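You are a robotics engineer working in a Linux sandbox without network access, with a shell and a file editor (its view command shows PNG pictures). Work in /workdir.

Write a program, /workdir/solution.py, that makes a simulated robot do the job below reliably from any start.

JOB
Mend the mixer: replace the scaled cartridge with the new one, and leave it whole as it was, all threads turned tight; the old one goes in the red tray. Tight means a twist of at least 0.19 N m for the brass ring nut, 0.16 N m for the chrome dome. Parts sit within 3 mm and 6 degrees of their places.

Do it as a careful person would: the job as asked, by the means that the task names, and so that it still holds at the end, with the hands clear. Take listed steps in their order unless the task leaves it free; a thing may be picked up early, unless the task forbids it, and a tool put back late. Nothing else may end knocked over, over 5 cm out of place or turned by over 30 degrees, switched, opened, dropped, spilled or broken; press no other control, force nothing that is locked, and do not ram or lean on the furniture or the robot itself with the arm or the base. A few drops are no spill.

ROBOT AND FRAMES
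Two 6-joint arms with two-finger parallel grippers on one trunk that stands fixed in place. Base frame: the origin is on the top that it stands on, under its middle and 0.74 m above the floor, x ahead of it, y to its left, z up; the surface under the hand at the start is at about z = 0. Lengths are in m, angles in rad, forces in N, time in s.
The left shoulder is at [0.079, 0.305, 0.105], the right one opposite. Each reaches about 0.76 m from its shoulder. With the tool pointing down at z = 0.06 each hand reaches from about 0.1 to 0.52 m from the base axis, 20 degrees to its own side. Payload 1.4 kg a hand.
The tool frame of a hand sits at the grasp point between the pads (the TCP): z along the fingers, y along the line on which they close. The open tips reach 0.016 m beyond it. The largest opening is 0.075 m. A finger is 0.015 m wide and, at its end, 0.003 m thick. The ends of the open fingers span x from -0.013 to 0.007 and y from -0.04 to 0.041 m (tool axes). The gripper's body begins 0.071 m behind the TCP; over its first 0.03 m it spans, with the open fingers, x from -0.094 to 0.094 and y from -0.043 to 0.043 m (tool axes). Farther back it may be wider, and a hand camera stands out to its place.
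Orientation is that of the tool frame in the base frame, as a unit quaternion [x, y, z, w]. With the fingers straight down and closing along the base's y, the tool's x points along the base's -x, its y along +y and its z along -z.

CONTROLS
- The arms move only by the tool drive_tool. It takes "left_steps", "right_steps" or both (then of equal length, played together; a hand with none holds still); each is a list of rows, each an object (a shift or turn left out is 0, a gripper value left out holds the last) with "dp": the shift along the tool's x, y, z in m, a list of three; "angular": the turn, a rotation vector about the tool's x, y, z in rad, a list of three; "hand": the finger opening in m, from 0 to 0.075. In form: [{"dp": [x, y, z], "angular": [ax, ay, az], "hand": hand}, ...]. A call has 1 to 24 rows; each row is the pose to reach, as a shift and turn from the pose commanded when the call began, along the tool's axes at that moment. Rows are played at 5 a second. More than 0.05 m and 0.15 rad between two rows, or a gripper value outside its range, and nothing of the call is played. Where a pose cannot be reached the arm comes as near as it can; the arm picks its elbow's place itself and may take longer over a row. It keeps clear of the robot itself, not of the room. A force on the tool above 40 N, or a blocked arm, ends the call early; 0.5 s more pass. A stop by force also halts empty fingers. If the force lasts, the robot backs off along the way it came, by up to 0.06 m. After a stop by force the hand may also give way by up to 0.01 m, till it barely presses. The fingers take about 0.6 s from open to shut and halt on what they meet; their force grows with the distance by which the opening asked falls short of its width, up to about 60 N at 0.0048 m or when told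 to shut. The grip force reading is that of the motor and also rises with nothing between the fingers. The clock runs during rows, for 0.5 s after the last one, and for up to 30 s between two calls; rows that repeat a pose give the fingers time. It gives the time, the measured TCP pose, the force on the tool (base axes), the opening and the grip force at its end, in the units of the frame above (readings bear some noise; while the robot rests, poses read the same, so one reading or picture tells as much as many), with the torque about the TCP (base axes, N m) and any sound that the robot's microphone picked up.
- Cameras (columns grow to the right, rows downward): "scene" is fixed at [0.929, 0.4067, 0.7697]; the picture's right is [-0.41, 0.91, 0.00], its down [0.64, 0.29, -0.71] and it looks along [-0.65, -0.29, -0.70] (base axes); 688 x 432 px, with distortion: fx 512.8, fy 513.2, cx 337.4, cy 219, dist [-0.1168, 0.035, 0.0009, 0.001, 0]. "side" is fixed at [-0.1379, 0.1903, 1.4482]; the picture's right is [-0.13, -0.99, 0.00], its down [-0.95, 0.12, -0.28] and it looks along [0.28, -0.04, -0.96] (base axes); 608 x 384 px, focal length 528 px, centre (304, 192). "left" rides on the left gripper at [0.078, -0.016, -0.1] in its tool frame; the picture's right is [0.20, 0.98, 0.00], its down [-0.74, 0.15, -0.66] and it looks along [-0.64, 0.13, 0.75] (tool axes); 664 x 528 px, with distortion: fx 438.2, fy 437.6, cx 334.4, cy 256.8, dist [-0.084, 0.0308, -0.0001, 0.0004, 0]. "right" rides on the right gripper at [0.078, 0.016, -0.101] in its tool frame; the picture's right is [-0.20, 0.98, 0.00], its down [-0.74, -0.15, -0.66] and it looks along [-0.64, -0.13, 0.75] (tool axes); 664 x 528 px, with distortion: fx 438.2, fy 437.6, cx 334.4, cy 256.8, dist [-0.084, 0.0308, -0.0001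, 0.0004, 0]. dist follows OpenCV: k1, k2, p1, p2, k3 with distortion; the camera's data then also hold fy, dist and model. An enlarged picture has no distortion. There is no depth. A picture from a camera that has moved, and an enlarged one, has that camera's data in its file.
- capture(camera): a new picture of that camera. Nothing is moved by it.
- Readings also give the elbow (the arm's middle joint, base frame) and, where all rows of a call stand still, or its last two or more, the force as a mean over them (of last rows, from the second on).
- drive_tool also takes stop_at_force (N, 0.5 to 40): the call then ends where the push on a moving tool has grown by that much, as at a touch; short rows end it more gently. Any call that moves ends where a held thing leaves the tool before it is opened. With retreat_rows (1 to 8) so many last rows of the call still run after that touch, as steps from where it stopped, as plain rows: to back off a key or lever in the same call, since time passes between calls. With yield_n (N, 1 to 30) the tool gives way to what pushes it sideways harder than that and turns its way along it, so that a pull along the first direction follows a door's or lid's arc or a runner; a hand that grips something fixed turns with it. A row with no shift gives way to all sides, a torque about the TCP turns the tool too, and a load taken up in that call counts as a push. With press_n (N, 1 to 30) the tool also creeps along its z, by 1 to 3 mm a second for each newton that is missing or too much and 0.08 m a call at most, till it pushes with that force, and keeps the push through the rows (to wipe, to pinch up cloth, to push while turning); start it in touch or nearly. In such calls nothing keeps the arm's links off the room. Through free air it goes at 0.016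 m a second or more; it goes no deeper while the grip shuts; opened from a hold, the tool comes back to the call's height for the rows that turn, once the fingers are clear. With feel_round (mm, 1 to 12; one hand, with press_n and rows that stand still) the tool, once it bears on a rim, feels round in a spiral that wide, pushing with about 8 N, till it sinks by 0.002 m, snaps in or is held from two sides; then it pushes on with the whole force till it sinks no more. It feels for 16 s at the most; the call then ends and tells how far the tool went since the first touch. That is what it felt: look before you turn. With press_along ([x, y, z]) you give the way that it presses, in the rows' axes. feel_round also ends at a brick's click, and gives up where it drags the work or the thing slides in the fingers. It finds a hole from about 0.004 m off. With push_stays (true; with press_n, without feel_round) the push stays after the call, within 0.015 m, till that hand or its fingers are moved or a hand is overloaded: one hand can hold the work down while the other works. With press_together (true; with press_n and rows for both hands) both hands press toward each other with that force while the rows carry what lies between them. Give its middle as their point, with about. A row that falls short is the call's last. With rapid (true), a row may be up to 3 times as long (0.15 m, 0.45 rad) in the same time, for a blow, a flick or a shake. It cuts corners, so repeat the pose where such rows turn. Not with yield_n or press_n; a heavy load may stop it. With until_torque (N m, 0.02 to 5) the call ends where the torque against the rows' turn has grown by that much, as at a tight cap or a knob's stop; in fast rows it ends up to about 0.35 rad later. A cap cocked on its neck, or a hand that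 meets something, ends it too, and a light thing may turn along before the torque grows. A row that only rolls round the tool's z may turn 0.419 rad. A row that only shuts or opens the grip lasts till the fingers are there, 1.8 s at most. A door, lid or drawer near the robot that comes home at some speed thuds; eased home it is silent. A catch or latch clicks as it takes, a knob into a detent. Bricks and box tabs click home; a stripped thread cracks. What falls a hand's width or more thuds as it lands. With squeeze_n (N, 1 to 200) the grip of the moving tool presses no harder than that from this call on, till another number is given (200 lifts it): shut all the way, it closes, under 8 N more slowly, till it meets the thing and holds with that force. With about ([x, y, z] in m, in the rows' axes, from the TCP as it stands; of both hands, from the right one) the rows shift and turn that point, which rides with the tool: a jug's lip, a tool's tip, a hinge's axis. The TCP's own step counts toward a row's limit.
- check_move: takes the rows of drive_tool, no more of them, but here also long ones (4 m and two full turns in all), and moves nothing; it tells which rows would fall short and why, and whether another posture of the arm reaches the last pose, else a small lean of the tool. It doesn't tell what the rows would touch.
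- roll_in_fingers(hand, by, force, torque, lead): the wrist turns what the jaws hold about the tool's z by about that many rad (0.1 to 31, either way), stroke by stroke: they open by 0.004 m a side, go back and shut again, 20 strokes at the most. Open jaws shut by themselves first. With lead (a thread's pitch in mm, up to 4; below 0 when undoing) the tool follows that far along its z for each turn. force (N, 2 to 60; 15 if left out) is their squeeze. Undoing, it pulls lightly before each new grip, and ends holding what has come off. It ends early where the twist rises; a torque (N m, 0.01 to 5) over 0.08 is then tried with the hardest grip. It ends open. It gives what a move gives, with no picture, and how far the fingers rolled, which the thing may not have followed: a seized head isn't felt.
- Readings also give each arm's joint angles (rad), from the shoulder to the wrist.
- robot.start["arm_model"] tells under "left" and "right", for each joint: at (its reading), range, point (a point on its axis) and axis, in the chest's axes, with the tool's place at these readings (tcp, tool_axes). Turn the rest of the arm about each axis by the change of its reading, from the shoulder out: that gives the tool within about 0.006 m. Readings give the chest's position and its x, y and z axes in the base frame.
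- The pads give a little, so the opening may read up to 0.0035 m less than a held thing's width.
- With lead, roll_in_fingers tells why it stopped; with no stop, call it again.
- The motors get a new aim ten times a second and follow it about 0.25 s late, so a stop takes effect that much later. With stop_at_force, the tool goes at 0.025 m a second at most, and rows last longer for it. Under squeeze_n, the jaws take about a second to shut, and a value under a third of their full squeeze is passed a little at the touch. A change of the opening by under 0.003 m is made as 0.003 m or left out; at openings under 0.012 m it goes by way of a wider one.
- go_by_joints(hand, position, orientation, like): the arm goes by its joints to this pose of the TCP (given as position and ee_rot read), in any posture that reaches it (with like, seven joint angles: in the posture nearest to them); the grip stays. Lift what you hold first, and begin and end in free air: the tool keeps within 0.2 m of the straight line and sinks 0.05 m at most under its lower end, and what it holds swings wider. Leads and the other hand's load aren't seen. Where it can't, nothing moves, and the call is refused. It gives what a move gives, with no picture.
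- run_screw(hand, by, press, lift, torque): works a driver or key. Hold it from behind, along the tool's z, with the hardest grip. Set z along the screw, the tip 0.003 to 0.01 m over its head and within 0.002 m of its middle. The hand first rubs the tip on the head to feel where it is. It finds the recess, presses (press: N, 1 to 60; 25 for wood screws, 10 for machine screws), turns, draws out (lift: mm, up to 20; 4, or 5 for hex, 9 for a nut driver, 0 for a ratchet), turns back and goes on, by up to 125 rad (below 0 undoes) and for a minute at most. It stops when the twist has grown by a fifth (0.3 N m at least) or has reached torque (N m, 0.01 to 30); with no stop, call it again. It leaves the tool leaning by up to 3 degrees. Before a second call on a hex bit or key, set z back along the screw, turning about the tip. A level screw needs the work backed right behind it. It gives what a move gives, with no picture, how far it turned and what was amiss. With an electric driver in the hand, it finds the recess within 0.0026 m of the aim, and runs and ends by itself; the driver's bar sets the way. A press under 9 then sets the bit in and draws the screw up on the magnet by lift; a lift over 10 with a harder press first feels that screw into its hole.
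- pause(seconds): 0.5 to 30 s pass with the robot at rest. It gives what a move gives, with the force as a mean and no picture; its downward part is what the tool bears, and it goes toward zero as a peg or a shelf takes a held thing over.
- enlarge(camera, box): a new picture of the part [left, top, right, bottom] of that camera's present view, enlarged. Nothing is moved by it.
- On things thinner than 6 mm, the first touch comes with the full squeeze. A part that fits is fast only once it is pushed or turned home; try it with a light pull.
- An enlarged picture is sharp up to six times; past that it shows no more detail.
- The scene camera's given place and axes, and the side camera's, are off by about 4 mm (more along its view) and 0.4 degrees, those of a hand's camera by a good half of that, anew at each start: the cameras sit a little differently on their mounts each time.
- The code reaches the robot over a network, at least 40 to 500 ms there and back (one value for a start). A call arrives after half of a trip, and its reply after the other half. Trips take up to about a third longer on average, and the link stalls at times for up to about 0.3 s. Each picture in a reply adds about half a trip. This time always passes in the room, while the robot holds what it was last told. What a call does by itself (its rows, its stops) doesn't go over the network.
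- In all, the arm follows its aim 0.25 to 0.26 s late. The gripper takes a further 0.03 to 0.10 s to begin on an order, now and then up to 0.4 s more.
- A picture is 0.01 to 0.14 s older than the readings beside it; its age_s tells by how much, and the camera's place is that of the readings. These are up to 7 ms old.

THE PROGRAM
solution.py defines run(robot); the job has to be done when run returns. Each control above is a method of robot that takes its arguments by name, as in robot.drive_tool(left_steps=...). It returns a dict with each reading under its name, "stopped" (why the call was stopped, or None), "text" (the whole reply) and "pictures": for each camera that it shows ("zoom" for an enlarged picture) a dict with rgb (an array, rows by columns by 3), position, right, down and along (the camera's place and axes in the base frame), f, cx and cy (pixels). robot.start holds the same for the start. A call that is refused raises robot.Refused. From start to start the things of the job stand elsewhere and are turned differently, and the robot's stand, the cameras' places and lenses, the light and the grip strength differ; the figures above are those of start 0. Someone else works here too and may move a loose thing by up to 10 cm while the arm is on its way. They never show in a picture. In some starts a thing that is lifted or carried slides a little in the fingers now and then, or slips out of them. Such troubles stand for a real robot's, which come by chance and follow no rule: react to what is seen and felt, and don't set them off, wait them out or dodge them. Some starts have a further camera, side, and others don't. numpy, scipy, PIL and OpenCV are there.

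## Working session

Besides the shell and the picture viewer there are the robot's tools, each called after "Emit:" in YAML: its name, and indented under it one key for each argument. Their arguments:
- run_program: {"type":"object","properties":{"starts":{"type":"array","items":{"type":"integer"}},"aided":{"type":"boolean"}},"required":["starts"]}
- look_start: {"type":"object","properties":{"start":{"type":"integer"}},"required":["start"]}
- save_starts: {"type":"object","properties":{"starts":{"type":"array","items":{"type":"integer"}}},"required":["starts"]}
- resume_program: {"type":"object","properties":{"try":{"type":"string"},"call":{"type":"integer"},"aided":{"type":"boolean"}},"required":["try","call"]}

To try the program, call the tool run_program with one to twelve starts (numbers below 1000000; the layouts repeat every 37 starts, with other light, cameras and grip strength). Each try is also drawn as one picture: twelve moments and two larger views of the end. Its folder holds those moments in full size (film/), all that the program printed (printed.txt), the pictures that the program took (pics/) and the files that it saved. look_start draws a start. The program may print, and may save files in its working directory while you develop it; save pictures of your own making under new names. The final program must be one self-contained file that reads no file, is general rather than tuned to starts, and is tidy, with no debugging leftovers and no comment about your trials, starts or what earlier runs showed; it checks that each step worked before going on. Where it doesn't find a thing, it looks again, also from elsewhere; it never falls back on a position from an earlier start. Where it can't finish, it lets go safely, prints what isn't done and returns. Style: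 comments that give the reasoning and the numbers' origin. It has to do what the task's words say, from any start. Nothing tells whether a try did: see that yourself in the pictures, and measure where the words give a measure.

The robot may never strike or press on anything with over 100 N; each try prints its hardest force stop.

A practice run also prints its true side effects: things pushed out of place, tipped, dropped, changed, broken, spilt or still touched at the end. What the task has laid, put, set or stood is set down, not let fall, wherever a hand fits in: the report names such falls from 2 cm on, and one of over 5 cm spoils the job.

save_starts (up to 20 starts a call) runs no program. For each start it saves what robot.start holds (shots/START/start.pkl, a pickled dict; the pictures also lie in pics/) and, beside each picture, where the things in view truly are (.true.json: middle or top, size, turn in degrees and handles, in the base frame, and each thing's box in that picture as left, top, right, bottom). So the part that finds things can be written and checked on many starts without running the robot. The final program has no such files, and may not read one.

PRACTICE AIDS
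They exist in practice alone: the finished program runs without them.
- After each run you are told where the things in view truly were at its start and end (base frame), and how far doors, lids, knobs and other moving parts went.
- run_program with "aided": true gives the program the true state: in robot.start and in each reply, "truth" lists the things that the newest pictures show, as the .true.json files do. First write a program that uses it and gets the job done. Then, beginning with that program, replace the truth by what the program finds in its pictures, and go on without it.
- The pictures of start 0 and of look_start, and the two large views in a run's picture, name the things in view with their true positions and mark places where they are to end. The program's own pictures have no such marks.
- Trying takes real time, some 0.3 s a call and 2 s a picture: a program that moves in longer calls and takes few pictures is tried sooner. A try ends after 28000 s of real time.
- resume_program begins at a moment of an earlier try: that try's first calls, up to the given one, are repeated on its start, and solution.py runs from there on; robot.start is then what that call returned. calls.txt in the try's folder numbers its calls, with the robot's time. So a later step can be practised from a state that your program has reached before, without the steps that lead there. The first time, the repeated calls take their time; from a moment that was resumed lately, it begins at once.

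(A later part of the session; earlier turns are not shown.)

Emit:
run_program:
  starts: [0,3,9,20,27,32,7,33]
  aided: true

```text
start 0: the program ran to its end; ended at 115 s after 72 calls; force stops 0; side effects: none; picture: runs/024_start0/film.png
truly, at the start (base frame, m): new cartridge middle [0.232, 0.484, 0.047], turned 71.0 degrees; chrome dome middle [0.382, 0.247, 0.126], turned 161.0 degrees; tap lever middle [0.348, 0.259, 0.152], turned 161.0 degrees; scrap top [0.36, 0.445, 0.014], turned -90.0 degrees; red tray middle [0.36, 0.445, 0.023], turned -90.0 degrees; basin mixer middle [0.365, 0.253, 0.064], turned 161.0 degrees; tap board middle [0.32, 0.22, 0.005], turned -90.0 degrees; basin mixer leaflet middle [0.581, -0.092, 0.133], turned -88.0 degrees; yellow t-shirt middle [0.49, 0.632, 0.022], its own corners (two of the hem, then the upper outer ends) [[0.513, 0.581, 0.003], [0.484, 0.636, 0.002], [0.552, 0.664, 0.001], [0.375, 0.588, 0.002]], the middle of its top edge [0.455, 0.677, 0.002], 22% lying open; iron middle [0.741, -0.52, 0.196], turned -90.0 degrees
truly, at the end (base frame, m): new cartridge middle [0.232, 0.484, 0.047], turned 71.0 degrees; chrome dome middle [0.382, 0.247, 0.126], turned 161.0 degrees; tap lever middle [0.348, 0.259, 0.152], turned 161.0 degrees; scrap top [0.36, 0.445, 0.014], turned -90.0 degrees; basin mixer middle [0.365, 0.253, 0.064], turned 161.0 degrees; tap board middle [0.32, 0.22, 0.005], turned -90.0 degrees; basin mixer leaflet middle [0.581, -0.092, 0.133], turned -88.0 degrees; red tray middle [0.36, 0.445, 0.023], turned -90.0 degrees; iron middle [0.741, -0.52, 0.196], turned -90.0 degrees; yellow t-shirt middle [0.49, 0.632, 0.022], its own corners (two of the hem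, then the upper outer ends) [[0.513, 0.581, 0.003], [0.484, 0.636, 0.002], [0.552, 0.664, 0.001], [0.375, 0.588, 0.002]], the middle of its top edge [0.455, 0.677, 0.002], 22% lying open
432 0.9953271028037384 [[-0.43  -0.678  1.71   1.489  1.282  1.805]
 [ 1.157 -0.678  1.699  1.5    1.442  1.744]
 [ 0.357 -0.678  1.699  1.5    1.442  1.744]
 [-0.884 -0.585  1.761  1.333  1.188  1.609]]
120
track mean [-0.122  0.063  0.242 -0.01   0.017 -0.023] sd [1.636 1.614 1.304 0.293 0.275 0.274] max [3.432 4.697 2.19  0.669 0.58  0.742]

start 3: the program ran to its end; ended at 106 s after 71 calls; force stops 0; side effects: none; picture: runs/024_start3/film.png
truly, at the start (base frame, m): new cartridge middle [0.137, 0.23, 0.017], turned 85.0 degrees; chrome dome middle [0.335, 0.195, 0.126], turned -180.0 degrees; tap lever middle [0.299, 0.195, 0.152], turned -180.0 degrees; scrap top [0.36, 0.345, 0.014], turned -90.0 degrees; red tray middle [0.36, 0.345, 0.023], turned -90.0 degrees; basin mixer middle [0.317, 0.195, 0.064], turned -180.0 degrees; tap board middle [0.32, 0.12, 0.005], turned -90.0 degrees; basin mixer leaflet middle [0.593, -0.146, 0.133], turned -95.0 degrees; yellow t-shirt middle [0.49, 0.532, 0.022], its own corners (two of the hem, then the upper outer ends) [[0.513, 0.481, 0.003], [0.484, 0.536, 0.002], [0.552, 0.564, 0.001], [0.375, 0.488, 0.002]], the middle of its top edge [0.455, 0.577, 0.002], 22% lying open
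truly, at the end (base frame, m): new cartridge middle [0.137, 0.23, 0.017], turned 85.0 degrees; chrome dome middle [0.335, 0.195, 0.126], turned -180.0 degrees; tap lever middle [0.299, 0.195, 0.152], turned -180.0 degrees; scrap top [0.36, 0.345, 0.014], turned -90.0 degrees; basin mixer middle [0.317, 0.195, 0.064], turned -180.0 degrees; tap board middle [0.32, 0.12, 0.005], turned -90.0 degrees; red tray middle [0.36, 0.345, 0.023], turned -90.0 degrees; basin mixer leaflet middle [0.593, -0.146, 0.133], turned -95.0 degrees; yellow t-shirt middle [0.49, 0.532, 0.022], its own corners (two of the hem, then the upper outer ends) [[0.513, 0.481, 0.003], [0.484, 0.536, 0.002], [0.552, 0.564, 0.001], [0.375, 0.488, 0.002]], the middle of its top edge [0.455, 0.577, 0.002], 22% lying open
432 0.9953271028037384 [[ 0.219 -0.678  1.71   1.489  1.282  1.805]
 [-0.481 -0.678  1.71   1.489  1.282  1.805]
 [ 1.106 -0.678  1.699  1.5    1.442  1.744]
 [-0.394 -0.678  1.699  1.5    1.442  1.744]]
84
track mean [-0.055  0.072  0.209 -0.006  0.023 -0.023] sd [1.606 1.669 1.022 0.184 0.352 0.252] max [3.463 4.327 1.964 0.518 0.717 0.68 ]

start 9: the program ran to its end; ended at 129 s after 72 calls; force stops 0; side effects: none; picture: runs/024_start9/film.png
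truly, at the start (base frame, m): new cartridge middle [0.14, 0.453, 0.018], turned -87.0 degrees; chrome dome middle [0.382, 0.247, 0.126], turned 161.0 degrees; tap lever middle [0.348, 0.259, 0.152], turned 161.0 degrees; scrap top [0.36, 0.445, 0.014], turned -90.0 degrees; red tray middle [0.36, 0.445, 0.023], turned -90.0 degrees; basin mixer middle [0.365, 0.253, 0.064], turned 161.0 degrees; tap board middle [0.32, 0.22, 0.005], turned -90.0 degrees; basin mixer leaflet middle [0.594, -0.136, 0.133], turned -95.0 degrees; yellow t-shirt middle [0.49, 0.632, 0.022], its own corners (two of the hem, then the upper outer ends) [[0.513, 0.581, 0.003], [0.484, 0.636, 0.002], [0.552, 0.664, 0.001], [0.375, 0.588, 0.002]], the middle of its top edge [0.455, 0.677, 0.002], 22% lying open; iron middle [0.741, -0.52, 0.196], turned -90.0 degrees
truly, at the end (base frame, m): new cartridge middle [0.14, 0.453, 0.018], turned -87.0 degrees; chrome dome middle [0.382, 0.247, 0.126], turned 161.0 degrees; tap lever middle [0.348, 0.259, 0.152], turned 161.0 degrees; scrap top [0.36, 0.445, 0.014], turned -90.0 degrees; basin mixer middle [0.365, 0.253, 0.064], turned 161.0 degrees; tap board middle [0.32, 0.22, 0.005], turned -90.0 degrees; basin mixer leaflet middle [0.594, -0.136, 0.133], turned -95.0 degrees; red tray middle [0.36, 0.445, 0.023], turned -90.0 degrees; iron middle [0.741, -0.52, 0.196], turned -90.0 degrees; yellow t-shirt middle [0.49, 0.632, 0.022], its own corners (two of the hem, then the upper outer ends) [[0.513, 0.581, 0.003], [0.484, 0.636, 0.002], [0.552, 0.664, 0.001], [0.375, 0.588, 0.002]], the middle of its top edge [0.455, 0.677, 0.002], 22% lying open
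432 0.9953271028037384 [[-0.434 -0.678  1.71   1.489  1.282  1.805]
 [ 1.154 -0.678  1.699  1.5    1.442  1.744]
 [-0.038 -0.398  1.725  1.367  1.306  1.294]
 [-0.346 -0.678  1.699  1.5    1.442  1.744]]
118
track mean [-0.066  0.062  0.131  0.005  0.004  0.007] sd [0.628 0.774 0.736 0.36  0.213 0.188] max [1.095 1.762 2.519 0.936 0.421 0.375]

start 20: the program ran to its end; ended at 119 s after 71 calls; force stops 0; side effects: none; picture: runs/024_start20/film.png
truly, at the start (base frame, m): new cartridge middle [0.217, 0.384, 0.047], turned -91.0 degrees; chrome dome middle [0.335, 0.195, 0.126], turned -180.0 degrees; tap lever middle [0.299, 0.195, 0.152], turned -180.0 degrees; scrap top [0.36, 0.345, 0.014], turned -90.0 degrees; red tray middle [0.36, 0.345, 0.023], turned -90.0 degrees; basin mixer middle [0.317, 0.195, 0.064], turned -180.0 degrees; basin mixer leaflet middle [0.601, -0.219, 0.133], turned -93.0 degrees; tap board middle [0.32, 0.12, 0.005], turned -90.0 degrees; yellow t-shirt middle [0.49, 0.532, 0.022], its own corners (two of the hem, then the upper outer ends) [[0.513, 0.481, 0.003], [0.484, 0.536, 0.002], [0.552, 0.564, 0.001], [0.375, 0.488, 0.002]], the middle of its top edge [0.455, 0.577, 0.002], 22% lying open
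truly, at the end (base frame, m): new cartridge middle [0.217, 0.384, 0.047], turned -91.0 degrees; chrome dome middle [0.335, 0.195, 0.126], turned -180.0 degrees; tap lever middle [0.299, 0.195, 0.152], turned -180.0 degrees; scrap top [0.36, 0.345, 0.014], turned -90.0 degrees; basin mixer middle [0.317, 0.195, 0.064], turned -180.0 degrees; tap board middle [0.32, 0.12, 0.005], turned -90.0 degrees; basin mixer leaflet middle [0.601, -0.219, 0.133], turned -93.0 degrees; red tray middle [0.36, 0.345, 0.023], turned -90.0 degrees; yellow t-shirt middle [0.49, 0.532, 0.022], its own corners (two of the hem, then the upper outer ends) [[0.513, 0.481, 0.003], [0.484, 0.536, 0.002], [0.552, 0.564, 0.001], [0.375, 0.488, 0.002]], the middle of its top edge [0.455, 0.577, 0.002], 22% lying open
432 0.9953271028037384 [[ 0.218 -0.678  1.71   1.489  1.282  1.805]
 [-0.395 -0.678  1.699  1.5    1.442  1.744]
 [ 1.105 -0.678  1.699  1.5    1.442  1.744]
 [-0.482 -0.678  1.71   1.489  1.282  1.805]]
87
track mean [ 2.406 -0.071 -0.318  1.134  0.492 -2.085] sd [12.257  2.343  3.023  5.3    2.162  9.602] max [58.116  8.237 11.227 25.193 10.157 46.061]

start 27: the program ran to its end; ended at 130 s after 71 calls; force stops 0; side effects: none; picture: runs/024_start27/film.png
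truly, at the start (base frame, m): new cartridge middle [0.237, 0.296, 0.047], turned -59.0 degrees; chrome dome middle [0.335, 0.195, 0.126], turned -180.0 degrees; tap lever middle [0.299, 0.195, 0.152], turned -180.0 degrees; scrap top [0.36, 0.345, 0.014], turned -90.0 degrees; red tray middle [0.36, 0.345, 0.023], turned -90.0 degrees; basin mixer middle [0.317, 0.195, 0.064], turned -180.0 degrees; basin mixer leaflet middle [0.566, -0.267, 0.133], turned -90.0 degrees; tap board middle [0.32, 0.12, 0.005], turned -90.0 degrees; yellow t-shirt middle [0.49, 0.532, 0.022], its own corners (two of the hem, then the upper outer ends) [[0.513, 0.481, 0.003], [0.484, 0.536, 0.002], [0.552, 0.564, 0.001], [0.375, 0.488, 0.002]], the middle of its top edge [0.455, 0.577, 0.002], 22% lying open
truly, at the end (base frame, m): new cartridge middle [0.237, 0.296, 0.047], turned -59.0 degrees; chrome dome middle [0.335, 0.195, 0.126], turned -180.0 degrees; tap lever middle [0.299, 0.195, 0.152], turned -180.0 degrees; scrap top [0.36, 0.345, 0.014], turned -90.0 degrees; basin mixer leaflet middle [0.566, -0.267, 0.133], turned -90.0 degrees; basin mixer middle [0.317, 0.195, 0.064], turned -180.0 degrees; tap board middle [0.32, 0.12, 0.005], turned -90.0 degrees; red tray middle [0.36, 0.345, 0.023], turned -90.0 degrees; yellow t-shirt middle [0.49, 0.532, 0.022], its own corners (two of the hem, then the upper outer ends) [[0.513, 0.481, 0.003], [0.484, 0.536, 0.002], [0.552, 0.564, 0.001], [0.375, 0.488, 0.002]], the middle of its top edge [0.455, 0.577, 0.002], 22% lying open
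432 0.9953271028037384 [[ 0.219 -0.678  1.71   1.489  1.282  1.805]
 [-0.481 -0.678  1.71   1.489  1.282  1.805]
 [ 1.106 -0.678  1.699  1.5    1.442  1.744]
 [-0.394 -0.678  1.699  1.5    1.442  1.744]]
83
track mean [ 0.015  0.02  -0.034  0.007 -0.003  0.003] sd [0.949 1.127 1.129 0.27  0.216 0.208] max [1.98  2.932 2.676 0.699 0.446 0.421]

start 32: the program ran to its end; ended at 115 s after 71 calls; force stops 0; side effects: none; picture: runs/024_start32/film.png
truly, at the start (base frame, m): new cartridge middle [0.237, 0.298, 0.047], turned -31.0 degrees; chrome dome middle [0.335, 0.195, 0.126], turned -180.0 degrees; tap lever middle [0.299, 0.195, 0.152], turned -180.0 degrees; scrap top [0.27, 0.422, 0.014], turned 82.0 degrees; basin mixer middle [0.317, 0.195, 0.064], turned -180.0 degrees; basin mixer leaflet middle [0.573, -0.201, 0.133], turned -88.0 degrees; red tray middle [0.27, 0.423, 0.022], turned 82.0 degrees; tap board middle [0.32, 0.12, 0.005], turned -90.0 degrees; yellow t-shirt middle [0.49, 0.532, 0.022], its own corners (two of the hem, then the upper outer ends) [[0.513, 0.481, 0.003], [0.484, 0.536, 0.002], [0.552, 0.564, 0.001], [0.375, 0.488, 0.002]], the middle of its top edge [0.455, 0.577, 0.002], 22% lying open
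truly, at the end (base frame, m): new cartridge middle [0.237, 0.298, 0.047], turned -31.0 degrees; chrome dome middle [0.335, 0.195, 0.126], turned -180.0 degrees; tap lever middle [0.299, 0.195, 0.152], turned -180.0 degrees; scrap top [0.27, 0.422, 0.014], turned 82.0 degrees; basin mixer middle [0.317, 0.195, 0.064], turned -180.0 degrees; basin mixer leaflet middle [0.573, -0.201, 0.133], turned -88.0 degrees; tap board middle [0.32, 0.12, 0.005], turned -90.0 degrees; red tray middle [0.27, 0.423, 0.022], turned 82.0 degrees; yellow t-shirt middle [0.49, 0.532, 0.022], its own corners (two of the hem, then the upper outer ends) [[0.513, 0.481, 0.003], [0.484, 0.536, 0.002], [0.552, 0.564, 0.001], [0.375, 0.488, 0.002]], the middle of its top edge [0.455, 0.577, 0.002], 22% lying open
432 0.9953271028037384 [[ 0.219 -0.678  1.71   1.489  1.282  1.805]
 [-0.481 -0.678  1.71   1.489  1.282  1.805]
 [ 1.106 -0.678  1.699  1.5    1.442  1.744]
 [-0.394 -0.678  1.699  1.5    1.442  1.744]]
86
track mean [-0.041 -0.028 -0.036  0.005  0.009  0.004] sd [0.846 0.987 0.887 0.276 0.199 0.298] max [1.907 2.359 2.057 0.587 0.417 0.759]

start 7: the program ran to its end; ended at 120 s after 72 calls; force stops 0; side effects: none; picture: runs/024_start7/film.png
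truly, at the start (base frame, m): new cartridge middle [0.131, 0.443, 0.018], turned -85.0 degrees; chrome dome middle [0.382, 0.247, 0.126], turned 161.0 degrees; tap lever middle [0.348, 0.259, 0.152], turned 161.0 degrees; scrap top [0.36, 0.445, 0.014], turned -90.0 degrees; red tray middle [0.36, 0.445, 0.023], turned -90.0 degrees; basin mixer middle [0.365, 0.253, 0.064], turned 161.0 degrees; tap board middle [0.32, 0.22, 0.005], turned -90.0 degrees; basin mixer leaflet middle [0.613, -0.133, 0.133], turned -91.0 degrees; yellow t-shirt middle [0.49, 0.632, 0.022], its own corners (two of the hem, then the upper outer ends) [[0.513, 0.581, 0.003], [0.484, 0.636, 0.002], [0.552, 0.664, 0.001], [0.375, 0.588, 0.002]], the middle of its top edge [0.455, 0.677, 0.002], 22% lying open; iron middle [0.741, -0.52, 0.196], turned -90.0 degrees
truly, at the end (base frame, m): new cartridge middle [0.131, 0.443, 0.018], turned -85.0 degrees; chrome dome middle [0.382, 0.247, 0.126], turned 161.0 degrees; tap lever middle [0.348, 0.259, 0.152], turned 161.0 degrees; scrap top [0.36, 0.445, 0.014], turned -90.0 degrees; basin mixer middle [0.365, 0.253, 0.064], turned 161.0 degrees; tap board middle [0.32, 0.22, 0.005], turned -90.0 degrees; basin mixer leaflet middle [0.613, -0.133, 0.133], turned -91.0 degrees; red tray middle [0.36, 0.445, 0.023], turned -90.0 degrees; iron middle [0.741, -0.52, 0.196], turned -90.0 degrees; yellow t-shirt middle [0.49, 0.632, 0.022], its own corners (two of the hem, then the upper outer ends) [[0.513, 0.581, 0.003], [0.484, 0.636, 0.002], [0.552, 0.664, 0.001], [0.375, 0.588, 0.002]], the middle of its top edge [0.455, 0.677, 0.002], 22% lying open
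432 0.9953271028037384 [[-0.43  -0.678  1.71   1.489  1.282  1.805]
 [ 1.157 -0.678  1.699  1.5    1.442  1.744]
 [-0.034 -0.398  1.725  1.367  1.306  1.294]
 [ 0.666 -0.398  1.725  1.367  1.306  1.294]]
119
track mean [-0.179  0.015  0.12   0.021 -0.012  0.018] sd [0.938 1.008 1.125 0.257 0.311 0.264] max [2.836 2.502 2.418 0.576 0.559 0.5  ]

start 33: the program ran to its end; ended at 101 s after 71 calls; force stops 0; side effects: none; picture: runs/024_start33/film.png
truly, at the start (base frame, m): new cartridge middle [0.246, 0.363, 0.047], turned 26.0 degrees; chrome dome middle [0.335, 0.195, 0.126], turned -180.0 degrees; tap lever middle [0.299, 0.195, 0.152], turned -180.0 degrees; scrap top [0.353, 0.323, 0.014], turned 178.0 degrees; red tray middle [0.353, 0.323, 0.023], turned 178.0 degrees; basin mixer middle [0.317, 0.195, 0.064], turned -180.0 degrees; basin mixer leaflet middle [0.578, -0.178, 0.133], turned -90.0 degrees; tap board middle [0.32, 0.12, 0.005], turned -90.0 degrees; yellow t-shirt middle [0.49, 0.532, 0.022], its own corners (two of the hem, then the upper outer ends) [[0.513, 0.481, 0.003], [0.484, 0.536, 0.002], [0.552, 0.564, 0.001], [0.375, 0.488, 0.002]], the middle of its top edge [0.455, 0.577, 0.002], 22% lying open
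truly, at the end (base frame, m): new cartridge middle [0.246, 0.363, 0.047], turned 26.0 degrees; chrome dome middle [0.335, 0.195, 0.126], turned -180.0 degrees; tap lever middle [0.299, 0.195, 0.152], turned -180.0 degrees; scrap top [0.353, 0.323, 0.014], turned 178.0 degrees; basin mixer middle [0.317, 0.195, 0.064], turned -180.0 degrees; tap board middle [0.32, 0.12, 0.005], turned -90.0 degrees; basin mixer leaflet middle [0.578, -0.178, 0.133], turned -90.0 degrees; red tray middle [0.353, 0.323, 0.023], turned 178.0 degrees; yellow t-shirt middle [0.49, 0.532, 0.022], its own corners (two of the hem, then the upper outer ends) [[0.513, 0.481, 0.003], [0.484, 0.536, 0.002], [0.552, 0.564, 0.001], [0.375, 0.488, 0.002]], the middle of its top edge [0.455, 0.577, 0.002], 22% lying open
432 0.9953271028037384 [[ 0.219 -0.678  1.71   1.489  1.282  1.805]
 [-0.481 -0.678  1.71   1.489  1.282  1.805]
 [ 1.106 -0.678  1.699  1.5    1.442  1.744]
 [-0.394 -0.678  1.699  1.5    1.442  1.744]]
84
track mean [-0.159  0.006  0.058 -0.018 -0.007 -0.016] sd [0.8   0.729 1.142 0.223 0.263 0.242] max [2.078 1.545 2.222 0.644 0.582 0.793]
```

```bash
cd /workdir; python3 - <<'E'
import pickle,numpy as np
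np.set_printoptions(precision=2,suppress=True,linewidth=200)
A=pickle.load(open('runs/024_start20/log.pkl','rb'))['log']; B=pickle.load(open('runs/024_start27/log.pkl','rb'))['log']
for i,(a,b) in enumerate(zip(A,B)): 
    if i<24: print(i,a['tag'],a['q'],b['q'],a['force'])
E
cat runs/024_start20/calls.txt | head -50 | tr '\n' ';'
```

```text
0 over [-0.22 -0.26  1.38  1.52  1.51  0.96] [-0.39 -0.68  1.71  1.49  1.44  1.74] [ 1.1 -0.1  2.5]
1 over [-0.5  -0.68  1.7   1.52  1.27  1.79] [-0.48 -0.67  1.71  1.48  1.28  1.81] [-0.02 -0.49  2.01]
2 over [ 0.22 -0.68  1.71  1.48  1.29  1.81] [ 0.22 -0.68  1.71  1.48  1.28  1.81] [-0.46 -1.93 -0.68]
3 over [ 1.11 -0.68  1.7   1.46  1.44  1.74] [ 1.09 -0.68  1.7   1.5   1.44  1.73] [ 1.12 -0.8  -1.91]
4 high [ 0.91 -0.26  1.46  1.49  1.7   1.78] [ 0.92 -0.24  1.41  1.49  1.71  1.8 ] [ 0.36  1.29 -1.53]
5 high [ 0.43 -0.16  1.56  1.4   1.76  1.91] [ 0.43 -0.16  1.57  1.38  1.76  1.91] [-0.85  0.45  0.83]
6 high [ 0.35 -0.14  1.56  1.46  1.11  1.52] [ 0.42 -0.36  1.82  1.21  1.57  1.57] [-1.58 -0.66 -1.5 ]
7 high [ 0.44 -0.47  1.83  1.19  1.26  1.29] [ 0.32 -0.42  1.74  1.37  1.03  1.83] [ 0.81 -0.28  2.24]
8 high [ 0.4  -0.68  1.76  1.46  1.4   1.02] [-0.19 -0.18  1.84  1.38  0.89  1.68] [-0.96 -1.19 -1.96]
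9 high [-0.   -0.25  1.68  1.34  1.14  0.65] [-0.17 -0.31  1.77  1.15  1.12  1.54] [-1.55  0.09 -2.66]
10 high [-0.17 -0.31  1.79  1.14  1.13  1.55] [-0.15 -0.67  2.14  1.02  1.25  1.53] [2.25 0.08 2.39]
11 high [-0.18 -0.19  1.83  1.38  0.89  1.69] [-0.   -0.24  1.67  1.35  1.14  0.66] [-0.02 -0.96  1.36]
12 high [-0.17 -0.67  2.14  1.04  1.23  1.52] [ 0.52 -0.36  1.73  1.46  1.39  0.13] [0.27 0.16 1.51]
13 high [ 1.03 -0.66  2.02  1.25  2.03  1.91] [ 0.22 -0.34  1.8   1.21  1.65 -1.12] [-0.15 -0.59  0.3 ]
14 high [ 0.65 -0.29  1.69  1.36  1.8  -0.4 ] [ 0.58 -0.55  1.77  1.46  2.19 -1.05] [-1.64  0.16 -2.71]
15 high [ 1.01 -0.68  2.04  1.37  2.14 -0.9 ] [ 1.04 -0.05  1.71  1.46  2.22 -1.52] [-0.19  0.05  1.73]
16 high [ 1.01 -0.61  2.16  1.08  2.17 -1.69] [ 0.61 -0.12  1.53  1.42  1.94 -1.91] [-0.2   0.42  1.3 ]
17 high [ 0.3  -0.62  1.97  1.21  1.86 -1.57] [ 0.49 -0.7   2.02  1.32  1.66 -1.64] [-0.23 -0.47 -0.5 ]
18 high [ 0.27 -0.6   1.75  1.47  1.86 -1.39] [ 1.   -0.61  2.16  1.09  2.17 -1.69] [-1.01 -0.86 -2.34]
19 high [ 0.62 -0.13  1.54  1.41  1.93 -1.9 ] [-0.1  -0.27  1.61  1.39  1.16 -1.93] [-1.96  1.4  -2.71]
20 high [ 1.05 -0.04  1.7   1.47  2.22 -1.51] [0.05 0.01 1.37 1.48 1.35 1.53] [ 0.21 -1.33  0.77]
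21 high [-0.09 -0.27  1.61  1.4   1.18 -1.92] [ 1.03 -0.65  2.01  1.26  2.03  1.91] [ 0.74 -0.32 -0.69]
22 low [0.73 0.18 1.53 1.45 1.57 1.93] [0.73 0.19 1.51 1.43 1.57 1.93] [-0.46  1.29 -0.67]
23 low [0.73 0.32 1.43 1.39 1.57 1.13] [0.73 0.33 1.42 1.4  1.58 1.13] [-2.78  2.97 -1.59]
1 1.1 s drive_tool;2 3.1 s drive_tool;3 7.2 s drive_tool;4 7.5 s capture;5 10.6 s drive_tool;6 10.8 s capture;7 13.3 s drive_tool;8 13.5 s capture;9 16.4 s drive_tool;10 16.7 s capture;11 21.6 s drive_tool;12 21.8 s capture;13 24.3 s drive_tool;14 24.6 s capture;15 27.2 s drive_tool;16 27.5 s capture;17 29.8 s drive_tool;18 30.0 s capture;19 31.9 s drive_tool;20 32.2 s capture;21 34.5 s drive_tool;22 34.7 s capture;23 37.8 s drive_tool;24 38.1 s capture;25 40.4 s drive_tool;26 40.6 s capture;27 43.3 s drive_tool;28 43.5 s capture;29 46.2 s drive_tool;30 46.5 s capture;31 51.4 s drive_tool;32 51.6 s capture;33 54.5 s drive_tool;34 54.9 s capture;35 57.6 s drive_tool;36 57.9 s capture;37 60.5 s drive_tool;38 60.8 s capture;39 62.5 s drive_tool;40 62.7 s capture;41 65.6 s drive_tool;42 65.9 s capture;43 67.9 s drive_tool;44 68.1 s capture;45 73.0 s drive_tool;46 73.2 s capture;47 79.0 s drive_tool;48 80.9 s drive_tool;49 82.7 s drive_tool;50 82.9 s capture;
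```

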